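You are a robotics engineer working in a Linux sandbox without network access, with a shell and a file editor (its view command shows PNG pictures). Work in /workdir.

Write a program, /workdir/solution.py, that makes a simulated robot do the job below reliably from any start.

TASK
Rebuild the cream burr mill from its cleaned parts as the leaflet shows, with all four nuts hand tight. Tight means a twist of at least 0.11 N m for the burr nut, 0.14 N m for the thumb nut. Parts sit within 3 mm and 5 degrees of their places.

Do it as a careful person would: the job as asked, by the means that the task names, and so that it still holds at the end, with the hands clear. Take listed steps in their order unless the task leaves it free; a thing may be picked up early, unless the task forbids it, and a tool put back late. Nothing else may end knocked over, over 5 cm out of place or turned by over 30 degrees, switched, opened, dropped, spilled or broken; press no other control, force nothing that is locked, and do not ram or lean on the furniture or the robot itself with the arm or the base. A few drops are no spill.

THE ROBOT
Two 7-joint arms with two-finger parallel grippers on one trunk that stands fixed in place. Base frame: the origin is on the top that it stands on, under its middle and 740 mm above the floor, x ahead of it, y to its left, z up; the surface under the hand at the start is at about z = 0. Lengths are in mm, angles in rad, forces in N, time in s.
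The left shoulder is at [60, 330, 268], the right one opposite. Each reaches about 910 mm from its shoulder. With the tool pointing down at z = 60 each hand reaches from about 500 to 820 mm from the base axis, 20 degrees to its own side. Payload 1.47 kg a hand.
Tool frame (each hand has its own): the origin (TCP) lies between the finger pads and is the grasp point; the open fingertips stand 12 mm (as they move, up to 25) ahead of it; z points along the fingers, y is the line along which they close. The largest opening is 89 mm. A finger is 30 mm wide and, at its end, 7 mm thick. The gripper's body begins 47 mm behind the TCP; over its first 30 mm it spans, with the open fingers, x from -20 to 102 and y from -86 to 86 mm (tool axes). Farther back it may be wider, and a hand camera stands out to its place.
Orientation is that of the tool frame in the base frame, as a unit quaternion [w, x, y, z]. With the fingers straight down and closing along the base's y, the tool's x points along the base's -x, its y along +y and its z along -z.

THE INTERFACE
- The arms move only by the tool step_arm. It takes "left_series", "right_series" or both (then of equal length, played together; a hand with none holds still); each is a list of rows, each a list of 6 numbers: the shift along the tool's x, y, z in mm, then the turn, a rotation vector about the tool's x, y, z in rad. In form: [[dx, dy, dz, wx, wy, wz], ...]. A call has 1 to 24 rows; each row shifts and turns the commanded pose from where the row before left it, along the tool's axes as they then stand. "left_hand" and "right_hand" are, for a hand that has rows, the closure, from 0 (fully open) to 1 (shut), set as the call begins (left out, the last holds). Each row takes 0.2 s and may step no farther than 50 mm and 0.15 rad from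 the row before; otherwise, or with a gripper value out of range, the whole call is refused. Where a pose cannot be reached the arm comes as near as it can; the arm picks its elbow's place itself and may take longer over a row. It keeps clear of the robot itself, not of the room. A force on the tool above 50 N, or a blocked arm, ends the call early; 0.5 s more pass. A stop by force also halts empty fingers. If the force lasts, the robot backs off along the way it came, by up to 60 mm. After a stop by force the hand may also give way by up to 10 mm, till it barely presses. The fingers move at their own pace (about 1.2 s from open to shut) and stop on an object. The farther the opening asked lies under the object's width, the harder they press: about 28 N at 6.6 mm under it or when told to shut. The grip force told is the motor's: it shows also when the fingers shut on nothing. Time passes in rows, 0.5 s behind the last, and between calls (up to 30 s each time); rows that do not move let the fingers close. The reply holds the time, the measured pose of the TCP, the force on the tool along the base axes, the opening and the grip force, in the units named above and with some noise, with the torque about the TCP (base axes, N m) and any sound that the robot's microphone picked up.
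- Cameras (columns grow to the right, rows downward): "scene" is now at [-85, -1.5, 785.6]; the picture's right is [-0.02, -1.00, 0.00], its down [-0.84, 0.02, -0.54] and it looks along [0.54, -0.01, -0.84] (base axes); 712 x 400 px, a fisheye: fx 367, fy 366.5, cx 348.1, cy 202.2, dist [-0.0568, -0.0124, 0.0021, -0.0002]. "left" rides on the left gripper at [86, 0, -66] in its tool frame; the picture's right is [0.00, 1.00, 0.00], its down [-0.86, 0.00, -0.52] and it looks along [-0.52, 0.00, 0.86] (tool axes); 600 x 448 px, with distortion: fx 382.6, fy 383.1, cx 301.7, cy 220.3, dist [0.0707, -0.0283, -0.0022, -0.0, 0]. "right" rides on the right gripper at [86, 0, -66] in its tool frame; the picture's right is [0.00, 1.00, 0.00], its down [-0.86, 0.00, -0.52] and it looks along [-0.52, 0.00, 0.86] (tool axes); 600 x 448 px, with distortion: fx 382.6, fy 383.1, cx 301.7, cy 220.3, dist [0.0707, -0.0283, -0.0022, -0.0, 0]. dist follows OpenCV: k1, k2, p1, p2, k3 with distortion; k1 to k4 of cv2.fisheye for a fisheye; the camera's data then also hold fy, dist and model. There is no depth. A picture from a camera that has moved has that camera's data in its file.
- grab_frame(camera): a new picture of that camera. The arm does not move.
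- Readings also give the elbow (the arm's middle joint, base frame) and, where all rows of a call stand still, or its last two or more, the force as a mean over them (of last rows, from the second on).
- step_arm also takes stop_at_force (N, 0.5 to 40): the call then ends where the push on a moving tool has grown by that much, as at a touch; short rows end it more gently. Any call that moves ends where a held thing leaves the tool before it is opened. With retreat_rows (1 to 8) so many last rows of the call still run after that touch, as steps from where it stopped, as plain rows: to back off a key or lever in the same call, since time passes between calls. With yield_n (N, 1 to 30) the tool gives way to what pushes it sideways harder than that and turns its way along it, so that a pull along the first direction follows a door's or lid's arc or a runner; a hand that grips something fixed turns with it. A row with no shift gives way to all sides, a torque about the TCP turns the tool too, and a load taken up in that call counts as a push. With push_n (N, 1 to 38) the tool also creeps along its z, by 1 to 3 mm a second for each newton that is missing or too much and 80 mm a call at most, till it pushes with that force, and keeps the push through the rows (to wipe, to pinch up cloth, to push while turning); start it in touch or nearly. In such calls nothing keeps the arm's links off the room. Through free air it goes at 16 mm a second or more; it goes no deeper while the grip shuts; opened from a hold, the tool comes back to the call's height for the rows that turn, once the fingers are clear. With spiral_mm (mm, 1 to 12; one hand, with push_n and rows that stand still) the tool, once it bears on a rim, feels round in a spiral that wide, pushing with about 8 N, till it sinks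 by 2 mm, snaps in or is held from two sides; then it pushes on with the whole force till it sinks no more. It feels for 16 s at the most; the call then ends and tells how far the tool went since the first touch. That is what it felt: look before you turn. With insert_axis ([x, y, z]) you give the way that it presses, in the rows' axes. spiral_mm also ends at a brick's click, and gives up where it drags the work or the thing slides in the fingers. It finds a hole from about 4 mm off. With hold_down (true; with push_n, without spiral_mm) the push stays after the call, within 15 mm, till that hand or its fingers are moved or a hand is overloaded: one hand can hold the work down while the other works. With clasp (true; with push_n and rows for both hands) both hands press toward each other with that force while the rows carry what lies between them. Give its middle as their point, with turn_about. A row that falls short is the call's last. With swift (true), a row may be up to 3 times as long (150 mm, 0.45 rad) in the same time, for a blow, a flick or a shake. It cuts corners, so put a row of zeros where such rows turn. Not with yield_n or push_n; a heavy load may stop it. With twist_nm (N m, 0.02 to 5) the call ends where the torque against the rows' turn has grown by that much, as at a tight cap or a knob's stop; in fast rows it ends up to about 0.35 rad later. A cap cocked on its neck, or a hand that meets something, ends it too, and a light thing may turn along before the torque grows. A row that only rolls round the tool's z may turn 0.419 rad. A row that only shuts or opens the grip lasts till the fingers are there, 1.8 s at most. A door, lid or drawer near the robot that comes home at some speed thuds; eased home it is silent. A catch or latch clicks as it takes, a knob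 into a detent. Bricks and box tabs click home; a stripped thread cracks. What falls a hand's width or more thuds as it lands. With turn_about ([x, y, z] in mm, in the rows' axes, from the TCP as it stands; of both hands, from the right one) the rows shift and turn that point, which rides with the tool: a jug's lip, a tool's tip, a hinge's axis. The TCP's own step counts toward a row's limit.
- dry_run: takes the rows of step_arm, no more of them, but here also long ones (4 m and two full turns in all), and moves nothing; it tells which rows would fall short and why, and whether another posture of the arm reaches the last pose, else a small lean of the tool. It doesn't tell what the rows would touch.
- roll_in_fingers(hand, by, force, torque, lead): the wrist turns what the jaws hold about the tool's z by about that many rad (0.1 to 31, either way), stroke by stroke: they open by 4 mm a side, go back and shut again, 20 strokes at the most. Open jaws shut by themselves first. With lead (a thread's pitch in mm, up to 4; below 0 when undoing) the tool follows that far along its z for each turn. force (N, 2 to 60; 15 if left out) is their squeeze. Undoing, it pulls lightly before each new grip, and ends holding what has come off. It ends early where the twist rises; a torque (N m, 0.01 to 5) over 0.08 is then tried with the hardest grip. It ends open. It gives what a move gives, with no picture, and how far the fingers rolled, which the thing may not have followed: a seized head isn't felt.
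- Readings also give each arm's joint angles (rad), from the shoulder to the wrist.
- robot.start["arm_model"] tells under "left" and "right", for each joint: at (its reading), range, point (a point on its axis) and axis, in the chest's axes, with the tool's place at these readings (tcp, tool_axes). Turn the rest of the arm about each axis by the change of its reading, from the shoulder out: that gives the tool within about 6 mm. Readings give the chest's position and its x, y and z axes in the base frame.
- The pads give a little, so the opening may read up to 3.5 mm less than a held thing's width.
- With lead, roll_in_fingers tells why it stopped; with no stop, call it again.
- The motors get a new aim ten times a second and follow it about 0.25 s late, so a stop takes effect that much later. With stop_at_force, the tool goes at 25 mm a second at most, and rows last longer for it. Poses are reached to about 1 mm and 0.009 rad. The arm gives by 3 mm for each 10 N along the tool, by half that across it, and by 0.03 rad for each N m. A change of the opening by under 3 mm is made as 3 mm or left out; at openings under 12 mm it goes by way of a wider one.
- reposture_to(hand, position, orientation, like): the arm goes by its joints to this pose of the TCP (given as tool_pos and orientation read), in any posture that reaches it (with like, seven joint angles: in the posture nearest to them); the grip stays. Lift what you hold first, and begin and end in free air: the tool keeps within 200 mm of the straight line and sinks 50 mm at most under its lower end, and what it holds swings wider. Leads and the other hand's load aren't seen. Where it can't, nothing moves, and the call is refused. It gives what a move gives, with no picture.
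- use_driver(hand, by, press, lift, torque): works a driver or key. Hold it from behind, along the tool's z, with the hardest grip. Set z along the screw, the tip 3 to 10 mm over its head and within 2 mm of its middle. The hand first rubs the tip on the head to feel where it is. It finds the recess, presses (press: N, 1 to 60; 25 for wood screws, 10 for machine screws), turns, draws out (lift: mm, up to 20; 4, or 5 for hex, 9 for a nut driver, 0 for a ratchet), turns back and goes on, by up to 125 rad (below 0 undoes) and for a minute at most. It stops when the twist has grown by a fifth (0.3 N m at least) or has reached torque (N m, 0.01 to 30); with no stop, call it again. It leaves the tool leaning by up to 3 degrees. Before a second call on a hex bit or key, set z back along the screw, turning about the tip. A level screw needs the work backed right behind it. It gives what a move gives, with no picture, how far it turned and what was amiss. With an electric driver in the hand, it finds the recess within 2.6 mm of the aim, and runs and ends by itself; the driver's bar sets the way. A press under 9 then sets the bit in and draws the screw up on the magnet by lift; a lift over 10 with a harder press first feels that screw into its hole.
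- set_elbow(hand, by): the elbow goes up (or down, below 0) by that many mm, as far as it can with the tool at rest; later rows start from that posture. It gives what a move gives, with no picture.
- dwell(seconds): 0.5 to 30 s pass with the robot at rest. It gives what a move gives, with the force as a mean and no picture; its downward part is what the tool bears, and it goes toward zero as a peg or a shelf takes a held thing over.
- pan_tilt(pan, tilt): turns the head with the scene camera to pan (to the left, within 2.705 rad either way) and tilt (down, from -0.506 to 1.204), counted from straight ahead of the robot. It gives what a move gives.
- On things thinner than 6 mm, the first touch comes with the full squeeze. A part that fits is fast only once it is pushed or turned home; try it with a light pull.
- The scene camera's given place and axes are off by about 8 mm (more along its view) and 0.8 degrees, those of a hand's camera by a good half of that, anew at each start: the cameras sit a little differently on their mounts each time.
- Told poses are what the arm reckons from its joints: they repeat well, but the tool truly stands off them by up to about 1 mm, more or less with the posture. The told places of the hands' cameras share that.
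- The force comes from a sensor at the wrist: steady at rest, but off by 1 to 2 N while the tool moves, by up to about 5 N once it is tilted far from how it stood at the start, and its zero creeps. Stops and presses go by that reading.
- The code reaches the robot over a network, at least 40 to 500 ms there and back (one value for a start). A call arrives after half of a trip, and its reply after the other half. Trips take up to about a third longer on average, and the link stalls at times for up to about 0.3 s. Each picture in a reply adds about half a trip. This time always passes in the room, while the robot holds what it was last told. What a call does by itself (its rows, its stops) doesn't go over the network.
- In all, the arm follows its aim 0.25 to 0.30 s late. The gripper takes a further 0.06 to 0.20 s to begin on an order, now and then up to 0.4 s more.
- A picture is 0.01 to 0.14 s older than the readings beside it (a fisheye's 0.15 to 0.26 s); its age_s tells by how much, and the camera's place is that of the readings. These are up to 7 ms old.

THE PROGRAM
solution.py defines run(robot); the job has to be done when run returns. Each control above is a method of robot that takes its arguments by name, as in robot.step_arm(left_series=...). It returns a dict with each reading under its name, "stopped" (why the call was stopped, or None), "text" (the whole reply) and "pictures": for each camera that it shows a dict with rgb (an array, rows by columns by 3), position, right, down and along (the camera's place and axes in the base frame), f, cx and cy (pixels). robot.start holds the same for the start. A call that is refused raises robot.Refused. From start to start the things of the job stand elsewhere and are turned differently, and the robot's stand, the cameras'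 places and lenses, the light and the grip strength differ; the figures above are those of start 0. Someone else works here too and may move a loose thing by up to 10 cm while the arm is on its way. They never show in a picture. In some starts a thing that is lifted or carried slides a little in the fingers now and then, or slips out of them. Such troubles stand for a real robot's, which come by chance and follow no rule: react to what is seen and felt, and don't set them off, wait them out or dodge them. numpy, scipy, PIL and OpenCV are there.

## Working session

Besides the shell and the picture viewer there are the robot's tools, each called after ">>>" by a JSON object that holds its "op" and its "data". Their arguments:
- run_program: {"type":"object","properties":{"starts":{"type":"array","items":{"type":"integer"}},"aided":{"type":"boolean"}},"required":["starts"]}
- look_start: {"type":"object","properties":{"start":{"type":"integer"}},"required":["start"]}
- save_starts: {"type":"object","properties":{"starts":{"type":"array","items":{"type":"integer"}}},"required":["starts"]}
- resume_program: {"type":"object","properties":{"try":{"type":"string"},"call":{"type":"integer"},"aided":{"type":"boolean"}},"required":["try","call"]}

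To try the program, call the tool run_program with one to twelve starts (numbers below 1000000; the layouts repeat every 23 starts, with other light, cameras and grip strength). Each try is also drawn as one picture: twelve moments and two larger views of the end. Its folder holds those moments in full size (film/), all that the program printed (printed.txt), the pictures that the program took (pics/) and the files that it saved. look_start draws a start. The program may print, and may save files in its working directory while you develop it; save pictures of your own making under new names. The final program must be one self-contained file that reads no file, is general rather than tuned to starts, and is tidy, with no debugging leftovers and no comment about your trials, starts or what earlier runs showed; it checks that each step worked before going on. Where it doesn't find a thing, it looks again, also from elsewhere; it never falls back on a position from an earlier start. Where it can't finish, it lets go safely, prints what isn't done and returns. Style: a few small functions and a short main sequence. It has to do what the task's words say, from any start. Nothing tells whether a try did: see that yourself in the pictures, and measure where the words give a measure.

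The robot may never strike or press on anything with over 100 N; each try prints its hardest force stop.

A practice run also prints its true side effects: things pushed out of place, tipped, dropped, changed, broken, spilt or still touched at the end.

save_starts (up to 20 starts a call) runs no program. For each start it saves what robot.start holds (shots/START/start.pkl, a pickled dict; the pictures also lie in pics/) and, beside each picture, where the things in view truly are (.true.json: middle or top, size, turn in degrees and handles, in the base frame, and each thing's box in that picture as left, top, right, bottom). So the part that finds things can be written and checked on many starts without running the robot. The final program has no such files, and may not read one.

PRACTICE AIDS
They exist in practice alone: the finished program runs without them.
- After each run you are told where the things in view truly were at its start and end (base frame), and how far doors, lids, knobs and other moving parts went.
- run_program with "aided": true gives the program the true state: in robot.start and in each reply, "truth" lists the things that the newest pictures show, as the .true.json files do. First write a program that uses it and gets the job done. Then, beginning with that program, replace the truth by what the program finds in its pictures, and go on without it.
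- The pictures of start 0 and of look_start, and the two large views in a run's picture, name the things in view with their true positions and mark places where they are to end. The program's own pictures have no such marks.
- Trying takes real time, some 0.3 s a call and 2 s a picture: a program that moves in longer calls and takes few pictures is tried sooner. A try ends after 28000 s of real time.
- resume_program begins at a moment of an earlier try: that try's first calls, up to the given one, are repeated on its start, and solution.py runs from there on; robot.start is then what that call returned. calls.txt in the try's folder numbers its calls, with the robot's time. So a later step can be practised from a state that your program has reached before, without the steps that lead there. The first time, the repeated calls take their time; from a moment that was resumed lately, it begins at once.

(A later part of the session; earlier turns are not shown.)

```bash
cd /workdir; cat src/a_head.py src/b_arm.py src/c_parts.py
```

```text
"""Rebuilds the burr mill from its parts, in the leaflet's order.

Lengths are in mm, angles in rad, forces in N.  The mill's own frame has its
origin on the table under the shaft, and its front (cup and chute) toward -y.
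"""
from collections import Counter
from contextlib import contextmanager, suppress
from copy import copy
from dataclasses import dataclass, field, replace
from functools import cached_property

import cv2
import numpy as np
from scipy.ndimage import map_coordinates
from scipy.optimize import least_squares, linear_sum_assignment
from scipy.spatial import ConvexHull
from scipy.spatial.distance import cdist
from scipy.spatial.transform import Rotation

PI = np.pi
UP = np.array([0.0, 0.0, 1.0])
HANDS = ("left", "right")


class Trouble(Exception):
    """A step did not work; the caller may try it another way."""


class Blocked(Trouble):
    """The arm did not get where it was to go."""


class Refusal(Blocked):
    """The robot did not take a call."""


def wrap(angle):
    return (angle + PI) % (2 * PI) - PI


def unit(v):
    return v / (np.linalg.norm(v, axis=-1, keepdims=True) + 1e-12)


def turn(axis, angle):
    """Rotation matrices about the x (0), y (1) or z (2) axis."""
    i, j = (axis + 1) % 3, (axis + 2) % 3
    m = np.zeros(np.shape(angle) + (3, 3))
    m[..., axis, axis] = 1
    m[..., i, i] = m[..., j, j] = np.cos(angle)
    m[..., j, i] = np.sin(angle)
    m[..., i, j] = -np.sin(angle)
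    return m


def apply(m, v):
    return (m @ np.asarray(v, float)[..., None])[..., 0]


def downward(yaw, pitch=0.0):
    """Tool axes with the fingers down and the camera on the side opposite to yaw."""
    return turn(2, yaw) @ turn(1, -pitch) @ np.diag([-1.0, 1.0, -1.0])


# ---------------------------------------------------------------- the arms' geometry
# Given for the right arm with all joints at zero, from its shoulder; the left one is its mirror image.

SHOULDER = {"left": np.array([60.0, 330.0, 268.0]), "right": np.array([60.0, -330.0, 268.0])}
MIRROR = {"left": np.array([1.0, -1.0, 1.0]), "right": np.ones(3)}
ELBOW, WRIST, TCP = np.array([[52.5, 0, 293], [-25, 0, 635.5], [-101, 0, 882.3]])
JOINT_AT = [np.zeros(3)] * 3 + [ELBOW, WRIST, WRIST, TCP]
TOOL_AXES = np.diag([-1.0, -1.0, 1.0])
LOWEST = np.array([-3.054, -2.024, -3.054, -0.052, -3.054, -1.658, -3.054])
HIGHEST = np.array([3.054, 2.059, 3.054, 3.159, 3.054, 3.106, 3.054])
LINK_CAPSULES = [  # link, one end, other end, radius
    (0, (0, 0, -250), (0, 0, -10), 49), (1, (0, 30, 0), (0, 60, 0), 47),
    (2, (0, 76, -8), (0, 76, 122), 48), (2, (0, 35, 122), (0, -8, 122), 48), (2, (0, 0, 155), (0, 0, 190), 46),
    (3, (15, 15, 220), (52, 30, 293), 46), (3, (52, -5, 293), (52, -70, 293), 45),
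    (4, (30, -75, 320), (-25, -75, 385), 42), (4, (-25, -35, 385), (-25, 0, 385), 44),
    (4, (-25, 0, 420), (-25, 0, 500), 44), (5, (-25, -20, 530), (-25, -55, 570), 34),
    (5, (-25, -55, 605), (-25, -55, 640), 36), (6, (-25, -20, 635), (-25, 45, 635), 39),
    (6, (-63, 0, 642), (-101, 0, 630), 41), (6, (-101, 0, 660), (-101, 0, 720), 42)]
HAND_CAPSULES = [  # in the tool frame: body, motor box, camera and its stalk
    ((3, 18, -130), (3, 18, -66), 36), ((3, -18, -130), (3, -18, -66), 36), ((-42, 0, -104), (-42, 0, -84), 22),
    ((45, 0, -114), (70, 0, -94), 13), ((93, 0, -75), (93, 0, -75), 23)]
POST_CAPSULES = [((0, 0, 10), (0, 0, 25), 53), ((-35, 0, 62), (35, 0, 62), 30), ((5, 0, 110), (-170, 0, 730), 22),
                 ((-150, 0, 790), (-150, 0, 790), 110)] + [((-98, y, 92), (64, y, 92), 14) for y in (-18, 0, 18)]


def beads(a, b, radius):
    """A capsule as a row of balls (x, y, z, radius)."""
    count = int(np.ceil(np.linalg.norm(np.subtract(a, b)) / (0.85 * radius))) + 1
    return np.c_[np.linspace(a, b, count), np.full(count, radius)]


FLANGES = [(x + 50 * np.cos(a), y + 50 * np.sin(a), 2, 16) for x, y, _ in SHOULDER.values() for a in np.arange(20) * PI / 10]
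FIXED = np.vstack([beads(*c) for c in POST_CAPSULES] + [FLANGES])
EYE, EYE_TILT = np.array([86.0, 0.0, -66.0]), 0.543  # the hand camera in the tool frame


def fingertip(gap):
    """How far the fingertips stand ahead of the TCP at this opening."""
    return np.sqrt(55.0 ** 2 - (gap / 2 - 9) ** 2) - 31.0


def body(gap, load=None):
    """The arm as balls: their link, their place with all joints at zero, and their radius."""
    tip, hand = fingertip(gap), [beads(*c) for c in HAND_CAPSULES]
    for side in (-1, 1):
        hand += [beads((x, side * (gap / 2 + 5), tip - 9), (x, side * (gap / 2 + 8), -20), 10) for x in (-8, 8)]
        hand.append(beads((0, side * (gap / 2 + 15), -35), (0, side * (gap / 2 + 24), -60), 20))
    hand = np.vstack(hand + ([] if load is None else [load]))
    hand[:, :3] = TCP + hand[:, :3] @ TOOL_AXES
    balls = np.vstack([np.insert(beads(*c[1:]), 0, c[0], 1) for c in LINK_CAPSULES] + [np.insert(hand, 0, 7, 1)])
    return balls[:, 0].astype(int), balls[:, 1:4], balls[:, 4]


def berth(gap):
    """Balls round the hand, with all joints at zero, that the robot itself keeps off its arms' bases and shoulders."""
    half = np.array([(106, 18, -86, 21), (-42, 10, -101, 39), (0, 43 + 0.31 * gap, -55, 37),
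                     (-3, 5 + gap / 2, 7, 30), (8, 21, -172, 54)])
    balls = np.vstack([half, half * (1, -1, 1, 1)])
    return np.full(len(balls), 7), TCP + balls[:, :3] @ TOOL_AXES, balls[:, 3]


def link_frames(q):
    """Rotation and shift of links 0 to 7 for the postures q (n by 7)."""
    rot, shift = [np.tile(np.eye(3), (len(q), 1, 1))], [np.zeros((len(q), 3))]
    for i, point in enumerate(JOINT_AT):
        rot.append(rot[-1] @ turn(2 - i % 2, q[:, i]))
        shift.append(shift[-1] + apply(rot[-2] - rot[-1], point))
    return np.stack(rot, 1), np.stack(shift, 1)


def place_balls(hand, q, links, points):
    rot, shift = link_frames(q)
    return (apply(rot[:, links], points) + shift[:, links]) * MIRROR[hand] + SHOULDER[hand]


def tool_pose(hand, q):
    rot, shift = (x[0, 7] for x in link_frames(q[None]))
    m = MIRROR[hand]
    return (rot @ TCP + shift) * m + SHOULDER[hand], rot @ TOOL_AXES * np.outer(m, m)


SWINGS = np.r_[0, np.outer([0.05, 0.1, 0.17, 0.25, 0.35, 0.5, 0.7], [1, -1]).ravel()]


def postures(hand, position, axes):
    """Joint angles (poses, ways, 7) for tool poses; nan where a way has no solution.

    The spare freedom is the wrist's swing out of the arm's upright plane; with it fixed the rest is closed form.
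    """
    m = MIRROR[hand]
    p = ((position - SHOULDER[hand]) * m).reshape(-1, 1, 3)
    r7 = (axes * np.outer(m, m) @ TOOL_AXES).reshape(-1, 1, 3, 3)
    across = apply(np.swapaxes(r7, -1, -2), np.cross(UP, p))
    q7 = wrap(np.arctan2(across[..., 0], across[..., 1]) + SWINGS)
    r6 = r7 @ turn(2, -q7)
    wrist = p + apply(r6, WRIST - TCP)
    fore = WRIST - ELBOW
    a, b, u = np.linalg.norm(ELBOW), np.linalg.norm(fore), unit(wrist)
    ways = []
    with np.errstate(invalid="ignore", divide="ignore"):
        q4 = np.arccos(ELBOW @ fore / a / b) + np.arccos(((wrist ** 2).sum(-1) - a * a - b * b) / (2 * a * b))
        bend = turn(1, q4)
        w = unit(ELBOW + apply(bend, fore))
        cos_fore, cos_pin = (bend[..., 2] * w).sum(-1), (r6[..., 1] * u).sum(-1)
        n, pin = unit(bend[..., 2] - cos_fore[..., None] * w), unit(r6[..., 1] - cos_pin[..., None] * u)
        swivel = np.arccos(-cos_fore * cos_pin / np.sqrt((1 - cos_fore ** 2) * (1 - cos_pin ** 2)))[..., None]
        for side in (1, -1):
            v = np.cos(swivel) * pin + side * np.sin(swivel) * np.cross(u, pin)
            r3 = np.stack([u, v, np.cross(u, v)], -1) @ np.stack([w, n, np.cross(w, n)], -2)
            rest = np.swapaxes(r3 @ bend, -1, -2) @ r6
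            q5 = np.arctan2(-rest[..., 0, 1], rest[..., 1, 1])
            q6 = wrap(np.arctan2(-rest[..., 2, 0], rest[..., 2, 2]) - 0.7) + 0.7
            q3 = np.arctan2(r3[..., 2, 1], -r3[..., 2, 0])
            for q3 in (wrap(2 * q3) / 2, wrap(wrap(2 * q3) / 2 + PI)):
                r2 = r3 @ turn(2, -q3)
                q1, q2 = np.arctan2(-r2[..., 0, 1], r2[..., 1, 1]), np.arctan2(-r2[..., 2, 0], r2[..., 2, 2])
                ways.append(np.stack([q1, q2, q3, q4, q5, q6, q7], -1))
    return np.concatenate(ways, 1)


def joint_room(q):
    """The least distance of any joint from its stops."""
    return np.nan_to_num(np.minimum(q - LOWEST, HIGHEST - q).min(-1), nan=-1.0)


def wrist_out(q):
    """How far the wrist stands from the base's axis."""
    rot, shift = link_frames(np.nan_to_num(q.reshape(-1, 7)))
    return np.linalg.norm((rot[:, 4] @ WRIST + shift[:, 4])[:, :2], axis=1).reshape(q.shape[:-1])


def ordinary(q):
    """Whether postures have the elbow up and the wrist bent the usual way; in others the robot picks its own."""
    return ((joint_room(q) > 0.05) & (np.abs(q[..., 2]) < 0.9) & (np.abs(q[..., 4]) < 0.8)
            & (q[..., 1] > -1.2) & (q[..., 5] > 0.25) & (wrist_out(q) > 100))


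# ---------------------------------------------------------------- the parts and their places

CIRCLE = turn(2, np.arange(36) * PI / 18)[:, :, 0]
LYING = np.roll(np.eye(3), 1, 0)  # axes of a prism that runs along x, with its outline given in y and z


def strung(starts, ends, spacing):
    """Evenly spaced points along a row of lines, and the lines' direction at each."""
    reach = np.r_[0, np.cumsum(np.linalg.norm(ends - starts, axis=1))]
    marks = np.arange(spacing / 2, reach[-1], spacing)
    line = np.searchsorted(reach, marks) - 1
    along = unit(ends - starts)[line]
    return starts[line] + (marks - reach[line])[:, None] * along, along


class Prism:
    """The hull of circles round some corners, drawn up from low to high.

    Its radius, and that of a hole through it, may be given as a pair: at the foot and at the top.
    """

    def __init__(self, radius, low, high, hole=0.0, corners=((0, 0),), axes=np.eye(3)):
        self.heights, self.holes, self.axes = np.array([low, high]), np.broadcast_to(hole, 2), axes
        self.radius, self.centres, self.middle = radius, np.array(corners), np.r_[np.mean(corners, 0), 0]
        rims = [(np.insert(np.array(corners, float), 2, z, 1)[:, None] + r * CIRCLE).reshape(-1, 3)
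                for r, z in zip(np.broadcast_to(radius, 2), self.heights)]
        self.foot, self.top = (rim[ConvexHull(rims[0][:, :2]).vertices] @ axes.T for rim in rims)
        self.corners = np.vstack([self.foot, self.top])
        along = unit(np.roll(self.foot, -1, 0) - self.foot)
        self.sharp = (along * np.roll(along, 1, 0)).sum(1) < 0.95
        self.normals = np.vstack([unit(np.cross(along, self.top - self.foot)), -axes[:, 2], axes[:, 2]])
        self.offsets = (self.corners @ self.normals.T).max(0)
        bores = [(self.middle + z * UP + r * CIRCLE) @ axes.T for r, z in zip(self.holes, self.heights) if r]
        self.rims = [self.foot, self.top] + bores * (3 if 3 < self.holes[1] < 5 else 1)  # a dark bore shows best of all

    def placed(self, place, axes):
        """A copy that is turned to these axes and then shifted."""
        x, y, z = place @ axes @ self.axes
        return Prism(self.radius, *(self.heights + z), self.holes, self.centres + (x, y), axes @ self.axes)

    def edges(self, eye, spacing):
        """Points and directions of its rims, of its sharp sides and of those that the eye's rays graze."""
        facing = (self.normals @ eye > self.offsets)[:-2]
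        sides = self.sharp | (facing != np.roll(facing, 1))
        return strung(np.vstack(self.rims + [self.foot[sides]]),
                      np.vstack([np.roll(rim, -1, 0) for rim in self.rims] + [self.top[sides]]), spacing)

    def hides(self, points, eye, skin=0.25):
        rays = eye - points
        toward = rays @ self.normals.T + 1e-9
        meet = (self.offsets - skin - points @ self.normals.T) / toward
        enter, leave = np.where(toward < 0, meet, 0).max(1, initial=0), np.where(toward > 0, meet, 1).min(1, initial=1)
        ends = (points + np.stack([enter, leave])[..., None] * rays) @ self.axes - self.middle
        in_hole = np.hypot(ends[..., 0], ends[..., 1]) < np.interp(ends[..., 2], self.heights, self.holes) + skin
        return (enter < leave) & ~in_hole.all(0)


def slab(half_x, near, far, low, high, corner=0.0):
    return Prism(corner, low, high, 0, [(x * (half_x - corner), y) for x in (-1, 1) for y in (near + corner, far - corner)])


@dataclass(frozen=True, eq=False)
class Kind:
    """A part's shape, and where the fingers take it: how far apart, and with their tips how high over its foot."""
    name: str
    radius: float
    height: float
    prisms: list
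    colour: tuple = ()  # its blueness, greenness and brightness against the table's
    width: float = 0.0
    tips: float = 0.0
    alike: int = 24  # the number of its turns that are as good as each other
    fallen: "Thing" = None  # for a part on its side: the part itself, in this kind's frame

    @property
    def proper(self):
        return self.fallen.kind if self.fallen else self


STUD_ANGLES = np.radians([90, 210, 330])
STUDS = [(44 * np.cos(a), 44 * np.sin(a)) for a in STUD_ANGLES]
MILL = Kind("mill", 62, 171, [
    slab(61.9, -130.3, 63.9, 0, 12.4, 16.7), slab(55.9, -55.9, 57.9, 12.4, 124.6, 14.2),
    Prism(30.3, 124.6, 140.3, 27.7), Prism(4, 124.6, 171), *(Prism(3, 124.6, 158, 0, [at]) for at in STUDS),
    Prism(31, 12.4, 17.8, 28.5, [(0, -94.2)])], width=60.6, tips=129, alike=1)
LEAFLET = Kind("leaflet", 210, 265, [Prism(0, -210, 210, 0, [(-96, 0), (97, 0), (57, 265)], LYING)], alike=1)
CUP = Kind("dosing cup", 27, 52, [Prism(27, 0, 52, 24.1)], (-0.22, 0, 0.08), 54, 40)
CHUTE = Kind("chute", 27, 34, [
    slab(16, 19.2, 23.2, 0, 34),
    Prism(0, -11, 11, 0, [(-22.8, 0), (-4, 0), (19.2, 10), (19.2, 32), (1.2, 28), (-22.8, 12)], LYING)],
    (-0.96, -0.36, -0.47), 22, 12, alike=1)
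SWEEPER = Kind("sweeper wheel", 24.5, 14, [Prism(24.5, 0, 2.8), Prism(8.9, 2.8, 14, 4.2)], (-0.26, 0, 0.19), 17.5, 8.5)
CONE = Kind("cone burr", 16, 20, [Prism((16.2, 10.3), 0, 20, 4.3)], (-0.09, 0, -0.32), 32, 1.8)
BURR_NUT = Kind("burr nut", 10.5, 17, [Prism(10.5, 0, 14.3), Prism((10.5, 9.1), 14.3, 17)], (-0.83, -0.31, -0.43), 20.7, 6)
SPACER = Kind("spacer", 7, 16, [Prism(6.8, 0, 16, 4.2)], (-0.62, 0.11, -0.3), 13, 5)
CARRIER = Kind("burr carrier", 53, 16, [
    Prism(33.7, 0, 5.7, 20), Prism(29, 5.7, 16, 24.6), *(Prism(9.2, 0, 5.7, 3.5, [at]) for at in STUDS)],
    (-0.09, 0, -0.62), 58, 7.5, alike=3)
THUMB_NUT = Kind("thumb nut", 11, 25, [Prism(7.8, 0, 13.5, 2), Prism(10.8, 13.5, 25, 2)], (-0.18, 0, 0.1), 22, 17)
RING_BURR = Kind("ring burr", 24.5, 22, [Prism(24.4, 0, 22, (17.5, 21))], (-0.05, 0, -0.39), 49, 14.5)
TUBE = Kind("bean tube", 29, 70, [Prism(29, 0, 10.5, 26), Prism(29, 10.5, 70, 26)], (-0.14, 0, -0.42), 57.5, 40)
STOPPER = Kind("stopper", 29, 30, [
    Prism(24.5, 0, 8.7), Prism(29.2, 8.7, 15), Prism((29.2, 28.1), 15, 16), Prism(10, 16, 28.2), Prism((10, 7.9), 28.2, 30)],
    (-0.47, -0.04, -0.5), 20, 19)


def block(middle, yaw, half, top, corner=0.0):
    """Something that stands on the table: a rectangle with round corners, up to a height."""
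    return [*middle[:2], yaw, half[0] - corner, half[1] - corner, corner, top]


@dataclass(eq=False)
class Thing:
    """A thing in the room; its place is the middle of its foot."""
    kind: Kind
    place: np.ndarray
    axes: np.ndarray = field(default_factory=lambda: np.eye(3))

    @property
    def yaw(self):
        return np.arctan2(self.axes[1, 0], self.axes[0, 0])

    @property
    def tilt(self):
        return np.arccos(min(self.axes[2, 2], 1))

    @property
    def middle(self):
        return self.at((0, 0, self.kind.height / 2))

    def moved(self, by):
        """A copy, shifted along and turned about its own axes."""
        return Thing(self.kind, self.at(by[:3]), self.axes @ Rotation.from_rotvec(by[3:]).as_matrix())

    def turned(self, angle):
        return self.moved((0, 0, 0, 0, 0, angle))

    def at(self, points):
        return self.place + np.asarray(points, float) @ self.axes.T

    def hides(self, points, eye):
        """Whether it stands between these points and the eye."""
        points, eye = (points - self.place) @ self.axes, (eye - self.place) @ self.axes
        return np.any([prism.hides(points, eye) for prism in self.kind.prisms], 0)

    def edges(self, eye, fineness=1.0):
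        """Points and directions, in its own frame, of the edges that show from the eye."""
        spacing = fineness * (1.5 + self.kind.radius / 25)
        edges = [prism.edges((eye - self.place) @ self.axes, spacing) for prism in self.kind.prisms]
        points, along = (np.vstack(x) for x in zip(*edges))
        shown = ~self.hides(self.at(points), eye)
        return points[shown], along[shown]

    def blocks(self):
        if self.kind is MILL:
            return [block(self.at((0, -33, 0)), self.yaw, (62, 97), 18, 16),
                    block(self.at((0, -3, 0)), self.yaw, (56, 61), 125, 14), block(self.place, 0, (47, 47), 171, 47)]
        if self.kind is LEAFLET:
            return [block(self.at((0, (y + 97) / 2, 0)), self.yaw, (210, (97 - y) / 2), min(265, 1.75 * (y + 112)))
                    for y in range(-96, 50, 16)]
        radius = self.kind.radius
        return [block(self.place, 0, (radius, radius), self.place[2] + self.kind.height, radius)]


def on_its_side(kind, slope=0.0):
    """A round part lying with its foot toward +y."""
    axes = turn(0, PI / 2 + slope)
    corners = np.vstack([prism.corners for prism in kind.prisms]) @ axes.T
    place = np.array([0, kind.height / 2, -corners[:, 2].min()])
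    return Kind(kind.name, np.hypot(kind.radius, kind.height / 2), np.ptp(corners[:, 2]),
                [prism.placed(place, axes) for prism in kind.prisms], kind.colour, kind.width,
                max(kind.radius - 15, 0.5), 2 if kind is SPACER else 1, Thing(kind, place, axes))


FALLEN = {kind: on_its_side(kind) for kind in (CUP, BURR_NUT, SPACER, THUMB_NUT, RING_BURR, TUBE)}
FALLEN[CONE] = on_its_side(CONE, 0.29)


def stances(kind):
    return [kind, FALLEN[kind]] if kind in FALLEN else [kind]


def blocks_of(things):
    return [b for thing in things for b in thing.blocks()]


def apart(a, b):
    return np.linalg.norm((a.place - b.place)[:2])


@dataclass(frozen=True)
class Hold:
    """How the tool stands on a part: its turn about the part's axis, the part's offset along its x, and its lean."""
    yaw: float = 0.0
    offset: float = 0.0
    pitch: float = 0.0
    turns: tuple = tuple(np.arange(24) * PI / 12)  # of the part in its seat, that leave room for the fingers
    width: float = 0.0  # this and the tips' height where they are not those of the part's kind
    tips: float = 0.0

    def gap(self, kind):
        return self.width or kind.width

    def grip(self, kind):
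        """The part in the tool's frame."""
        axes, sine = downward(self.yaw, self.pitch).T, np.sin(self.pitch)
        between_tips = np.array([self.offset, 0, fingertip(self.gap(kind))])
        return Thing(kind, between_tips - axes[:, 2] * ((self.tips or kind.tips) + 15 * abs(sine) - self.offset * sine), axes)


def tool_for(thing, grip):
    """The tool's position and axes with which a gripped part stands as this thing does."""
    axes = thing.axes @ grip.axes.T
    return thing.place - axes @ grip.place, axes


def shifted(yaw, offset, turns):
    """The two holds that close across a direction, with the fingers shifted along it."""
    return Hold(yaw, offset, 0.0, turns), Hold(yaw + PI, -offset, 0.0, turns)


@dataclass(frozen=True, eq=False)
class Step:
    """A part's seat in the mill's frame, and the holds with which it can be put there."""
    kind: Kind
    seat: tuple
    entry: float  # the height of its foot where it meets what guides it
    holds: tuple = (Hold(),)
    twist: float = 0.0  # that a nut needs to be tight, in N m
    lead: float = 0.0  # of a nut's thread
    thread: float = 0.0  # how far a nut has to be screwed down
    guide: Kind = None  # for a wide, close fit: the part that it slides into or over
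    press: tuple = ()  # for a push fit: the fingers' gap to press it home, and the height over its foot where they bear

    @property
    def rest(self):
        """The height of its foot where it sinks no more without being turned."""
        return self.seat[2] + self.thread

    def seated(self, mill):
        return Thing(self.kind, mill.at(self.seat), mill.axes)


THIRDS = (0.0, 2 * PI / 3, -2 * PI / 3)
STEPS = [
    Step(CUP, (0, -94.2, 14.0), 18, (Hold(PI / 2, turns=(0.0, -0.15, 0.15, -0.3, 0.3)),)),
    Step(CHUTE, (0, -79.6, 76.5), 102, (Hold(PI / 2, -3.5, 0.0, (0.0,)), Hold(-PI / 2, 3.5, -0.15, (0.0,)))),
    Step(SWEEPER, (0, 0, 124.6), 171),
    Step(CONE, (0, 0, 138.6), 171),
    Step(BURR_NUT, (0, 0, 158.6), 171, twist=0.11, lead=1.25, thread=7.9),
    *(Step(SPACER, (*stud, 124.6), 158, shifted(angle, 5.5, (0.0, -0.25, 0.25))) for stud, angle in zip(STUDS, STUD_ANGLES)),
    Step(CARRIER, (0, 0, 140.6), 158, shifted(PI / 2, 3.0, THIRDS)),
    *(Step(THUMB_NUT, (*stud, 146.6), 158, twist=0.14, lead=0.8, thread=3.0) for stud in STUDS),
    Step(RING_BURR, (0, 0, 146.6), 176, shifted(PI / 2, 7.5, THIRDS), guide=CARRIER),
    Step(TUBE, (0, 0, 156.6), 176, guide=RING_BURR, press=(51, 70)),
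    Step(STOPPER, (0, 0, 218.6), 227, guide=TUBE, press=(30, 16))]
```

```bash
cd /workdir; cat src/d_pic.py src/e_room.py src/f_bot.py
```

```text
# ---------------------------------------------------------------- pictures

def squared_slopes(image):
    """The colours' squared gradient: its size, and its two parts at twice its angle."""
    x, y = (cv2.Sobel(image, -1, *order) / 8 for order in ((1, 0), (0, 1)))
    return np.stack([x * x + y * y, x * x - y * y, 2 * x * y], -1).sum(2)


class Picture:
    """A camera picture with its lens and place; mount corrects the told place (shift, rotation vector)."""

    def __init__(self, data, mount):
        self.data, self.mount, self.rgb = data, mount, data["rgb"]
        self.screens = []  # things that may stand before what is looked for
        self.soft = cv2.GaussianBlur(self.rgb.astype(np.float32), (0, 0), 0.8)
        u, _, v = np.linalg.svd(np.array([data["right"], data["down"], data["along"]]).T)
        self.told_axes, self.told_place = u @ v, np.array(data["position"], float)

    def camera(self, mount=None):
        mount = self.mount if mount is None else mount
        return (self.told_place + self.told_axes @ mount[:3],
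                self.told_axes @ Rotation.from_rotvec(mount[3:]).as_matrix())

    def project(self, points, mount=None):
        """Pixel positions of base-frame points; far outside the picture for those not ahead of the lens."""
        place, axes = self.camera(mount)
        x, y, z = np.moveaxis((points - place) @ axes, -1, 0)
        k, r = self.data["dist"], np.hypot(x, y) + 1e-9
        angle = np.arctan2(r, z)
        if self.data["model"] == "fisheye":
            scale = angle * np.polyval([k[3], k[2], k[1], k[0], 1], angle ** 2) / r
            x, y = (np.where(angle < 1.2, v * scale, -10.0) for v in (x, y))
        else:
            x, y = (v / np.maximum(z, r / 10) for v in (x, y))
            r2 = np.minimum(x * x + y * y, 1.3)
            scale = np.polyval([k[4], k[1], k[0], 1], r2)
            x, y = (x * scale + 2 * k[2] * x * y + k[3] * (r2 + 2 * x * x),
                    y * scale + 2 * k[3] * x * y + k[2] * (r2 + 2 * y * y))
        return np.stack([x * self.data["f"] + self.data["cx"], y * self.data["fy"] + self.data["cy"]], -1)

    def rays(self, uv):
        """The directions in which a hand camera looks at these pixel positions."""
        lens = np.array([[self.data["f"], 0, self.data["cx"]], [0, self.data["fy"], self.data["cy"]], [0, 0, 1]])
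        flat = cv2.undistortPoints(np.reshape(uv, (-1, 1, 2)).astype(float), lens, np.array(self.data["dist"]))
        return unit(np.insert(flat.reshape(np.shape(uv)), 2, 1, -1) @ self.camera()[1].T)

    def onto_level(self, uv, z):
        place, rays = self.camera()[0], self.rays(uv)
        return place + rays * (z - place[2]) / np.minimum(rays[..., 2:], -1e-3)

    def mapped(self, test):
        """A mask from a test of pixel positions that is made on every fourth of them."""
        rows, columns = self.rgb.shape[:2]
        uv = np.stack(np.meshgrid(np.arange(1.5, columns, 4), np.arange(1.5, rows, 4)), -1)
        return cv2.resize(test(uv).astype(np.float32), (columns, rows)) > 0.1

    def behind(self, balls, rim=8.0):
        offsets = balls[:, :3] - self.camera()[0]
        grazing = np.sqrt(np.maximum((offsets ** 2).sum(1) - (balls[:, 3] + rim) ** 2, 1))
        return self.mapped(lambda uv: (self.rays(uv) @ offsets.T > grazing).any(-1))

    @cached_property
    def blind(self):
        """Where something stands in the way."""
        return np.zeros(self.rgb.shape[:2], bool)

    @cached_property
    def slopes(self):
        return squared_slopes(self.soft)

    @cached_property
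    def faint(self):
        """The squared gradient that grain and soft shadows may have."""
        return 9 * np.median(self.slopes[..., 0]) + (0.022 * (self.soft.mean(-1) + 25)) ** 2

    @cached_property
    def ridges(self):
        """The slopes, scaled to about 1 on a sharp edge and falling off fast beside it."""
        return self.slopes[..., 1:] / (cv2.dilate(self.slopes[..., 0], np.ones((3, 3))) + self.faint)[..., None]

    def sharp(self):
        """Where there are edges that blurring would weaken, as it does not those of shadows."""
        blurred = squared_slopes(cv2.GaussianBlur(self.soft, (0, 0), 2.5))[..., 0]
        return self.slopes[..., 0] > 0.7 * self.faint + 2 * blurred

    def covered(self, things, rim=0):
        """Where these things show in the picture."""
        mask = np.zeros(self.rgb.shape[:2], np.uint8)
        for thing in things:
            for prism in thing.kind.prisms:
                uv = self.project(thing.at(prism.corners))
                cv2.fillConvexPoly(mask, cv2.convexHull(np.round(uv).astype(np.int32)), 1)
        return grown(mask, rim) if rim else mask > 0

    def shows(self, uv):
        """Whether these pixel positions lie in the picture and not where it is blind."""
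        clear = np.pad(~self.blind[3:-3, 3:-3], 3).view(np.uint8)
        flat = np.reshape(uv, (-1, *np.shape(uv)[-2:]) if np.ndim(uv) > 1 else (1, 1, 2)).astype(np.float32)
        return cv2.remap(clear, flat, None, cv2.INTER_NEAREST).reshape(np.shape(uv)[:-1]) > 0

    def sample(self, uv, image=None):
        """The image at pixel positions given as a 2-D array of them."""
        return cv2.remap(self.soft if image is None else image, uv.astype(np.float32), None, cv2.INTER_LINEAR,
                         borderMode=cv2.BORDER_REPLICATE)


def level_grid(middle, half, step, z=0.0):
    """Points of a square on a level plane; the first index runs along x."""
    ticks = np.arange(-half, half + step / 2, step)
    x, y = np.meshgrid(middle[0] + ticks, middle[1] + ticks, indexing="ij")
    return np.stack([x, y, np.full_like(x, z)], -1)


def opened(mask, size):
    return cv2.morphologyEx(mask.astype(np.uint8), cv2.MORPH_OPEN, np.ones((size, size), np.uint8)) > 0


def distance_to(mask):
    return cv2.distanceTransform((mask == 0).astype(np.uint8), cv2.DIST_L2, 5)


def grown(mask, rim):
    return distance_to(mask) <= rim


def patches(mask):
    """The connected patches of a mask, largest first."""
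    count, labels, stats, _ = cv2.connectedComponentsWithStats(mask.astype(np.uint8), connectivity=4)
    return [labels == i for i in 1 + np.argsort(-stats[1:, cv2.CC_STAT_AREA])]


def enclosing_box(points):
    """Middle, turn and half sizes of the smallest rectangle round the points, its long side first."""
    middle, size, degrees = cv2.minAreaRect(np.ascontiguousarray(points[:, :2], np.float32))
    return np.array(middle), np.radians(degrees) + (PI / 2 if size[0] < size[1] else 0), np.sort(size)[::-1] / 2


def tint(rgb):
    """Blueness and greenness: what is left of a colour without its brightness."""
    red, green, blue = np.moveaxis(np.log(rgb + 8.0), -1, 0)
    return np.stack([blue - red, green - (red + blue) / 2], -1)


def table_tint(tints):
    """The tint of the table, the bluest of the large things in view."""
    return np.median(tints[tints[:, 0] >= np.percentile(tints[:, 0], 60)], 0)


def mostly(pictures, masks, grid):
    """The grid points that lie in the mask in most of the pictures that show them."""
    votes = np.zeros(grid.shape[:2])
    for picture, mask in zip(pictures, masks):
        uv = picture.project(grid)
        votes += picture.shows(uv) * (picture.sample(uv, mask.astype(np.float32)) - 0.5)
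    return votes > 0


def find_table(pictures):
    """The table's middle, turn and half sizes, and points of the dark floor that shows round it."""
    top, floor = level_grid((200, 0), 1400, 10), level_grid((0, 0), 1600, 20, -740.0)
    tints, lights = [tint(p.soft) for p in pictures], [p.soft.max(-1) for p in pictures]
    ahead = [p.project(level_grid((220, 0), 200, 10)) for p in pictures]
    colour = table_tint(np.vstack([p.sample(uv, t)[p.shows(uv)] for p, uv, t in zip(pictures, ahead, tints)]))
    blue = [(np.abs(t - colour) < (0.11, 0.045)).all(-1) & (v > 30) & (v < 235) for t, v in zip(tints, lights)]
    pieces = patches(opened(mostly(pictures, blue, top), 4))
    table = top[np.any([p for p in pieces if p.sum() > 0.15 * pieces[0].sum()], 0)]
    dark = mostly(pictures, [v < 0.25 * np.percentile(v, 90) for v in lights], floor)
    return *enclosing_box(table), floor[opened(dark, 15) & patches(dark)[0]]


# ---------------------------------------------------------------- the room and the ways through it

BASES = [block(shoulder, 0, (radius, radius), top, radius)
         for shoulder in SHOULDER.values() for radius, top in ((63, 66), (49, 315))]


def block_distance(points, blocks):
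    x, y, yaw, half_x, half_y, corner, top = np.array(blocks, float).reshape(-1, 7).T
    dx, dy = points[..., 0, None] - x, points[..., 1, None] - y
    along = np.abs(dx * np.cos(yaw) + dy * np.sin(yaw)) - half_x
    across = np.abs(dy * np.cos(yaw) - dx * np.sin(yaw)) - half_y
    beside = np.hypot(np.maximum(along, 0), np.maximum(across, 0)) - corner
    return np.hypot(np.maximum(beside, 0), np.maximum(points[..., 2, None] - top, 0)).min(-1, initial=1e3)


def ball_distance(points, balls):
    return (cdist(points.reshape(-1, 3), balls[:, :3]) - balls[:, 3]).min(1).reshape(points.shape[:-1])


class Room:
    """The table, with a wall on each side where no floor shows.  Beside it all below TALL counts as taken."""
    TALL = 300.0

    def __init__(self, pictures):
        middle, self.yaw, self.half, floor = find_table(pictures)
        self.middle = np.r_[middle, 0]
        self.unknown = 270.0  # things up to this height may stand anywhere until they have been found
        bases, floor = self.local(np.array(list(SHOULDER.values()))), self.local(floor)
        self.low, self.high = (
            sign * np.where((sign * floor > self.half + 500).sum(0) > 100, self.half + 400,
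                            np.maximum(self.half - 10, (sign * bases).max(0) + 215)) for sign in (-1, 1))

    def local(self, points):
        return ((points - self.middle) @ turn(2, self.yaw))[..., :2]

    def inside_edge(self, points):
        return (self.half - np.abs(self.local(points))).min(-1)

    def inside_walls(self, points):
        return np.minimum(self.local(points) - self.low, self.high - self.local(points)).min(-1)


@dataclass
class Space:
    """Tells how far an arm in given postures keeps from the room, the things in it and the robot."""
    hand: str
    gap: float
    load: list
    room: Room
    other_arm: np.ndarray
    blocks: list
    arm_blocks: list = field(default_factory=list)  # these only the arm has to avoid, not the hand

    @cached_property
    def shape(self):
        return body(self.gap, self.load)

    def clearance(self, q, hand_low=False):
        links, points, radius = self.shape
        balls = place_balls(self.hand, q, links, points)
        out, links, radius = balls[:, links >= 2], links[links >= 2], radius[links >= 2]
        height = out[..., 2]
        gaps = [self.room.inside_walls(out), ball_distance(out, self.other_arm) - 5, ball_distance(out, FIXED),
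                block_distance(out, self.blocks),
                np.where(links < 7, block_distance(out, self.arm_blocks), 1e3),
                np.where(np.isin(links, (5, 6)), block_distance(out, BASES) - 20, 1e3),
                np.where(links > 2, np.maximum(self.room.inside_edge(out) + 90, height - Room.TALL), 1e3),
                np.where((links == 2) | (links == 7) & hand_low, 1e3, height - self.room.unknown)]
        return np.min([(np.min(gaps, 0) - radius).min(1), self.self_clearance(balls), self.berth_clearance(q)], 0)

    def berth_clearance(self, q):
        links, points, radius = berth(self.gap)
        balls = place_balls(self.hand, q, links, points)
        return (np.minimum(block_distance(balls, BASES), ball_distance(balls, self.other_arm) + 5) - radius).min(1)

    def self_clearance(self, balls):
        links, _, radius = self.shape
        apart = links[:, None] - links[None]
        i, j = np.nonzero((apart >= 4) | (apart == 3) & (links[:, None] == 7))
        return (np.linalg.norm(balls[:, i] - balls[:, j], axis=-1) - radius[i] - radius[j]).min(1) + 8

    def is_free(self, a, b, margin):
        """Whether the straight way between two postures keeps the margin; near its ends, as much as they do."""
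        length = joint_distance(a, b)
        for count in (7, 3 + int(length / 0.04)):
            steps = np.linspace(0, 1, count)
            way = a + steps[:, None] * (b - a)
            clear = np.minimum(self.clearance(way), wrist_out(way) - 50)
            needed = np.minimum(clear[0] + 60 * length * steps, clear[-1] + 60 * length * (1 - steps)) - 3
            if (clear < np.minimum(needed, margin)).any():
                return False
        return True

    def detours(self, start, goal, rng, tilt, margin):
        """Free postures to go by, the nearest first; without tilt the hand points as it does at the ends."""
        via = start + rng.random((600, 1)) * (goal - start)
        via[::3, 0], via[1::3, 0] = start[0], goal[0]
        shift = rng.normal(size=(600, 3)) * rng.uniform(0.1, 1.0, (600, 1)) * (0.4, 1.0, 1.0)
        via[:, [0, 1, 3]] += shift
        via[:, 5] -= shift[:, 1] + shift[:, 2]
        via += tilt * (0.5 * rng.normal(size=via.shape) * (1, 1, 0.3, 1, 0.3, 1, 1)
                       + rng.random((600, 1)) * (REST - via) * (0, 1, 1, 1, 1, 1, 0))
        via = via[ordinary(via)]
        via = rng.permutation(via[self.clearance(via) > margin + 5])[:120]
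        return via[np.argsort(joint_distance(start, via) + joint_distance(via, goal))]

    def route(self, start, goal, rng, margin=25.0):
        """Postures from start to goal with free straight ways between them."""
        if self.is_free(start, goal, margin):
            return [start, goal]
        trees = [[start]], [[goal]]
        for tilt in (0.0, 0.0, 0.3, 0.6, 1.0, 1.0, 1.0):
            for q in self.detours(start, goal, rng, tilt, margin):
                ways = []
                for tree in trees:
                    tried = tree[:1] + sorted(tree[1:], key=lambda way: joint_distance(way[-1], q))[:2]
                    ways.append(next((way for way in tried if self.is_free(way[-1], q, margin)), None))
                    if ways[-1]:
                        tree.append(ways[-1] + [q])
                if all(ways):
                    return self.shortened(ways[0] + [q] + ways[1][::-1], margin)
        raise Blocked("no free way for the arm")

    def shortened(self, path, margin):
        if len(path) < 3:
            return path
        far = next(k for k in range(len(path) - 1, 0, -1) if k == 1 or self.is_free(path[0], path[k], margin))
        return path[:1] + self.shortened(path[far:], margin)


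REST = np.array([0.0, -0.45, 0.0, 1.1, 0.0, 0.6, 0.0])  # raised over its base, out of the other arm's way


def joint_distance(a, b):
    return np.linalg.norm((a - b) * (1.0, 1.0, 0.8, 0.8, 0.5, 0.5, 0.2), axis=-1)


# ---------------------------------------------------------------- the robot

FAR = np.array([1e3, 0.0, 0.0])


class Bot:
    """The robot's controls, its newest readings and what is known of the things round it."""

    def __init__(self, robot):
        self.robot, self.now, self.rng = robot, dict(robot.start), np.random.default_rng(0)
        self.mount = {hand: np.zeros(6) for hand in HANDS}
        self.grips = dict.fromkeys(HANDS)  # what each hand holds, in its tool frame
        self.shunned = {hand: [] for hand in HANDS}  # postures from which a hand did not get to its work
        self.room = self.leaflet = self.mill = None
        self.last_seen = None  # where the part in work last stood on the table
        self.at_seat = False  # whether it may have been left on the mill
        self.loose, self.done = [], []  # the parts on the table, and the steps whose parts are on the mill

    @property
    def mounted(self):
        return [step.seated(self.mill) for step in self.done]

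    @property
    def things(self):
        return [thing for thing in (self.leaflet, self.mill) if thing] + self.mounted + self.loose

    def held(self, hand):
        (position, axes), grip = self.pose(hand), self.grips[hand]
        return Thing(grip.kind, position + axes @ grip.place, axes @ grip.axes)

    def holds(self, hand, thing):
        """Notes that the hand has this thing where it now stands."""
        position, axes = self.pose(hand)
        self.grips[hand] = Thing(thing.kind, (thing.place - position) @ axes, axes.T @ thing.axes)

    def call(self, control, **arguments):
        try:
            reply = getattr(self.robot, control)(**arguments)
        except self.robot.Refused as refusal:
            raise Refusal(f"{control} was refused: {refusal}") from None
        if control != "dry_run":
            self.now.update(reply)
        return reply

    def look(self, camera):
        data = self.call("grab_frame", camera=camera)["pictures"][camera]
        if camera not in HANDS:
            return Picture(data, np.zeros(6))
        robot = np.vstack([self.balls(camera, 6), self.balls(other_hand(camera)), FIXED])
        return HandPicture(data, self.mount[camera], camera, fingers(*self.pose(camera), self.gap(camera)), robot)

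    def balls(self, hand, last_link=7, posture=None):
        links, points, radius = body(self.gap(hand))
        q = self.joints(hand) if posture is None else posture
        return np.c_[place_balls(hand, q[None], links, points)[0], radius][links <= last_link]

    def pose(self, hand):
        w, x, y, z = self.now[f"{hand}_orientation"]
        return np.array(self.now[f"{hand}_tool_pos"]), Rotation.from_quat([x, y, z, w]).as_matrix()

    def joints(self, hand):
        return np.array(self.now[f"{hand}_joint angles"])

    def gap(self, hand):
        return self.now[f"{hand}_finger_gap"]

    def follow(self, hand, poses, **options):
        """Moves the tool through poses, a row for each; returns why it stopped early, if it did."""
        poses = [self.pose(hand)] + poses
        rows = [np.r_[(b - a) @ axes, Rotation.from_matrix(axes.T @ then).as_rotvec()].tolist()
                for (a, axes), (b, then) in zip(poses, poses[1:])]
        for first in range(0, len(rows), 24):
            stopped = self.call("step_arm", **{f"{hand}_series": rows[first:first + 24]}, **options)["stopped"]
            if stopped:
                return stopped
        return None

    def slide(self, hand, position, axes=None, step=20.0, **options):
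        """Moves the tool along a straight line, by steps of this length at most."""
        here, now = self.pose(hand)
        spin = np.zeros(3) if axes is None else Rotation.from_matrix(now.T @ axes).as_rotvec()
        count = int(np.ceil(max(np.linalg.norm(position - here) / step, np.linalg.norm(spin) / 0.12, 1)))
        return self.follow(hand, [(here + share * (position - here), now @ Rotation.from_rotvec(share * spin).as_matrix())
                                  for share in np.arange(1, count + 1) / count], **options)

    def settle(self, hand, position, axes):
        """Brings the tool to a pose through what should be free air."""
        for _ in range(2):
            if self.slide(hand, position, axes, step=10, stop_at_force=6):
                raise Blocked("the hand met something")
            miss = np.linalg.norm(self.pose(hand)[0] - position)
            if miss < 0.9:
                return
        if miss > 2.5:
            raise Blocked("the hand does not get there")

    def grip(self, hand, gap):
        if abs(gap - self.gap(hand)) > 1:
            self.call("step_arm", **{f"{hand}_series": [[0.0] * 6], f"{hand}_hand": float(np.clip(1 - gap / 89, 0, 1))})

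    def space(self, hand, gap=None, touching=(), work=None):
        """The room for one arm; its hand may come close to the things that it is to be touching.

        With a point to work at, the other arm is taken to be parked for that.
        """
        other, grip = other_hand(hand), self.grips[hand]
        load = grip and [[*grip.middle, np.hypot(grip.kind.radius, grip.kind.height / 2)]]
        others = [thing for thing in self.things if all(apart(thing, t) > 1 for t in touching)]
        return Space(hand, self.gap(hand) if gap is None else gap, load, self.room,
                     self.balls(other, posture=None if work is None else self.rest(other, work)),
                     blocks_of(others), blocks_of(touching))

    def rest(self, hand, work):
        """A posture raised over the arm's base; with work close to that, one with its shoulder turned away."""
        to_middle, to_work = ((point - SHOULDER[hand]) * MIRROR[hand] for point in (self.room.middle, work))
        if np.hypot(*to_work[:2]) < 300:
            for angle in wrap(np.arctan2(to_work[1], to_work[0]) + np.array([1.3, 0.9, 1.7, 0.5, 2.1, 0.1, 2.5, -0.3])):
                q = np.r_[angle, REST[1:]]
                if abs(angle) < 2.2 and self.room.inside_walls(tool_pose(hand, q)[0]) > 110:
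                    return q
        return np.r_[np.arctan2(to_middle[1], to_middle[0]), REST[1:]]

    def reposture(self, hand, q):
        position, axes = tool_pose(hand, q)
        return self.call("reposture_to", hand=hand, position=position.tolist(), like=q.tolist(),
                         orientation=np.roll(Rotation.from_matrix(axes).as_quat(), 1).tolist())["stopped"]

    def glide(self, hand, goal):
        """Goes slowly to a posture near by; the robot keeps the tool's way but picks the elbow's itself."""
        start = self.joints(hand)
        (a, now), (b, then) = tool_pose(hand, start), tool_pose(hand, goal)
        count = int(max(np.linalg.norm(b - a) / 18, Rotation.from_matrix(now.T @ then).magnitude() / 0.1)) + 1
        return self.follow(hand, [tool_pose(hand, q) for q in np.linspace(start, goal, count + 1)[1:]])

    def stretch(self, hand, q):
        """One stretch of a way: briskly with an empty hand, slowly with a part in it."""
        carrying = self.grips[hand] is not None
        stopped = carrying and self.glide(hand, q)
        if not stopped and (not carrying or joint_distance(self.joints(hand), q) > 0.2):
            try:
                stopped = self.reposture(hand, q)
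            except Refusal:
                stopped = self.glide(hand, q)
        if stopped or joint_distance(self.joints(hand), q) > 0.9:
            raise Blocked(f"the arm did not keep to its way ({stopped})")

    def travel(self, hand, goal):
        """Takes the arm to a posture, in stretches so short that it keeps to the planned way."""
        path = self.space(hand).route(self.joints(hand), goal, self.rng)
        for a, b in zip(path, path[1:]):
            for q in np.linspace(a, b, int(joint_distance(a, b) / (0.3 if self.grips[hand] else 0.7)) + 2)[1:]:
                self.stretch(hand, q)

    def park(self, hand, work=FAR):
        if joint_distance(self.joints(hand), self.rest(hand, work)) > 0.25:
            self.travel(hand, self.rest(hand, work))


def other_hand(hand):
    return HANDS[hand == "left"]


def best_posture(space, positions, axes, near, shunned, margin, extra=0.0):
    """Picks among ways to go through a few poses (options by poses): its cost, its index and the first posture."""
    options, poses = positions.shape[:2]
    axes = np.broadcast_to(axes, (options, poses, 3, 3))
    q = postures(space.hand, positions, axes).reshape(options, poses, -1, 7).swapaxes(1, 2)
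    stops = joint_room(q).min(-1)
    usable = ordinary(q).all(-1) & (np.nan_to_num(np.abs(np.diff(q, axis=2)), nan=9).max((2, 3), initial=0) < 0.9)
    for posture in shunned:
        usable &= np.linalg.norm((q[:, :, 0] - posture) * (1, 2, 0, 2, 0, 2, 0.5), axis=-1) > 0.45
    odd = np.abs(q[..., 2]).max(-1) + np.abs(q[..., 4]).max(-1)
    cost = odd + 0.25 * joint_distance(q[:, :, 0], near) + 2 * np.maximum(0.3 - stops, 0)
    cost += 3 * np.maximum(0.85 - q[..., 3], 0).max(-1) + np.reshape(extra, (-1, 1))
    order = np.argsort(np.where(usable, cost, np.inf), axis=None)[:usable.sum()]
    best = (np.inf, None, None)
    for batch in np.split(order, np.arange(100, len(order), 100)):
        option, way = np.unravel_index(batch, cost.shape)
        if not len(batch) or cost[option[0], way[0]] > best[0]:
            break
        clear = space.clearance(q[option, way].reshape(-1, 7), hand_low=True).reshape(-1, poses).min(1)
        total = np.where(clear >= margin, cost[option, way] + 0.06 * np.maximum(margin + 22 - clear, 0), np.inf)
        k = np.argmin(total)
        if total[k] < best[0]:
            best = (total[k], option[k], q[option[k], way[k], 0])
    return best
```

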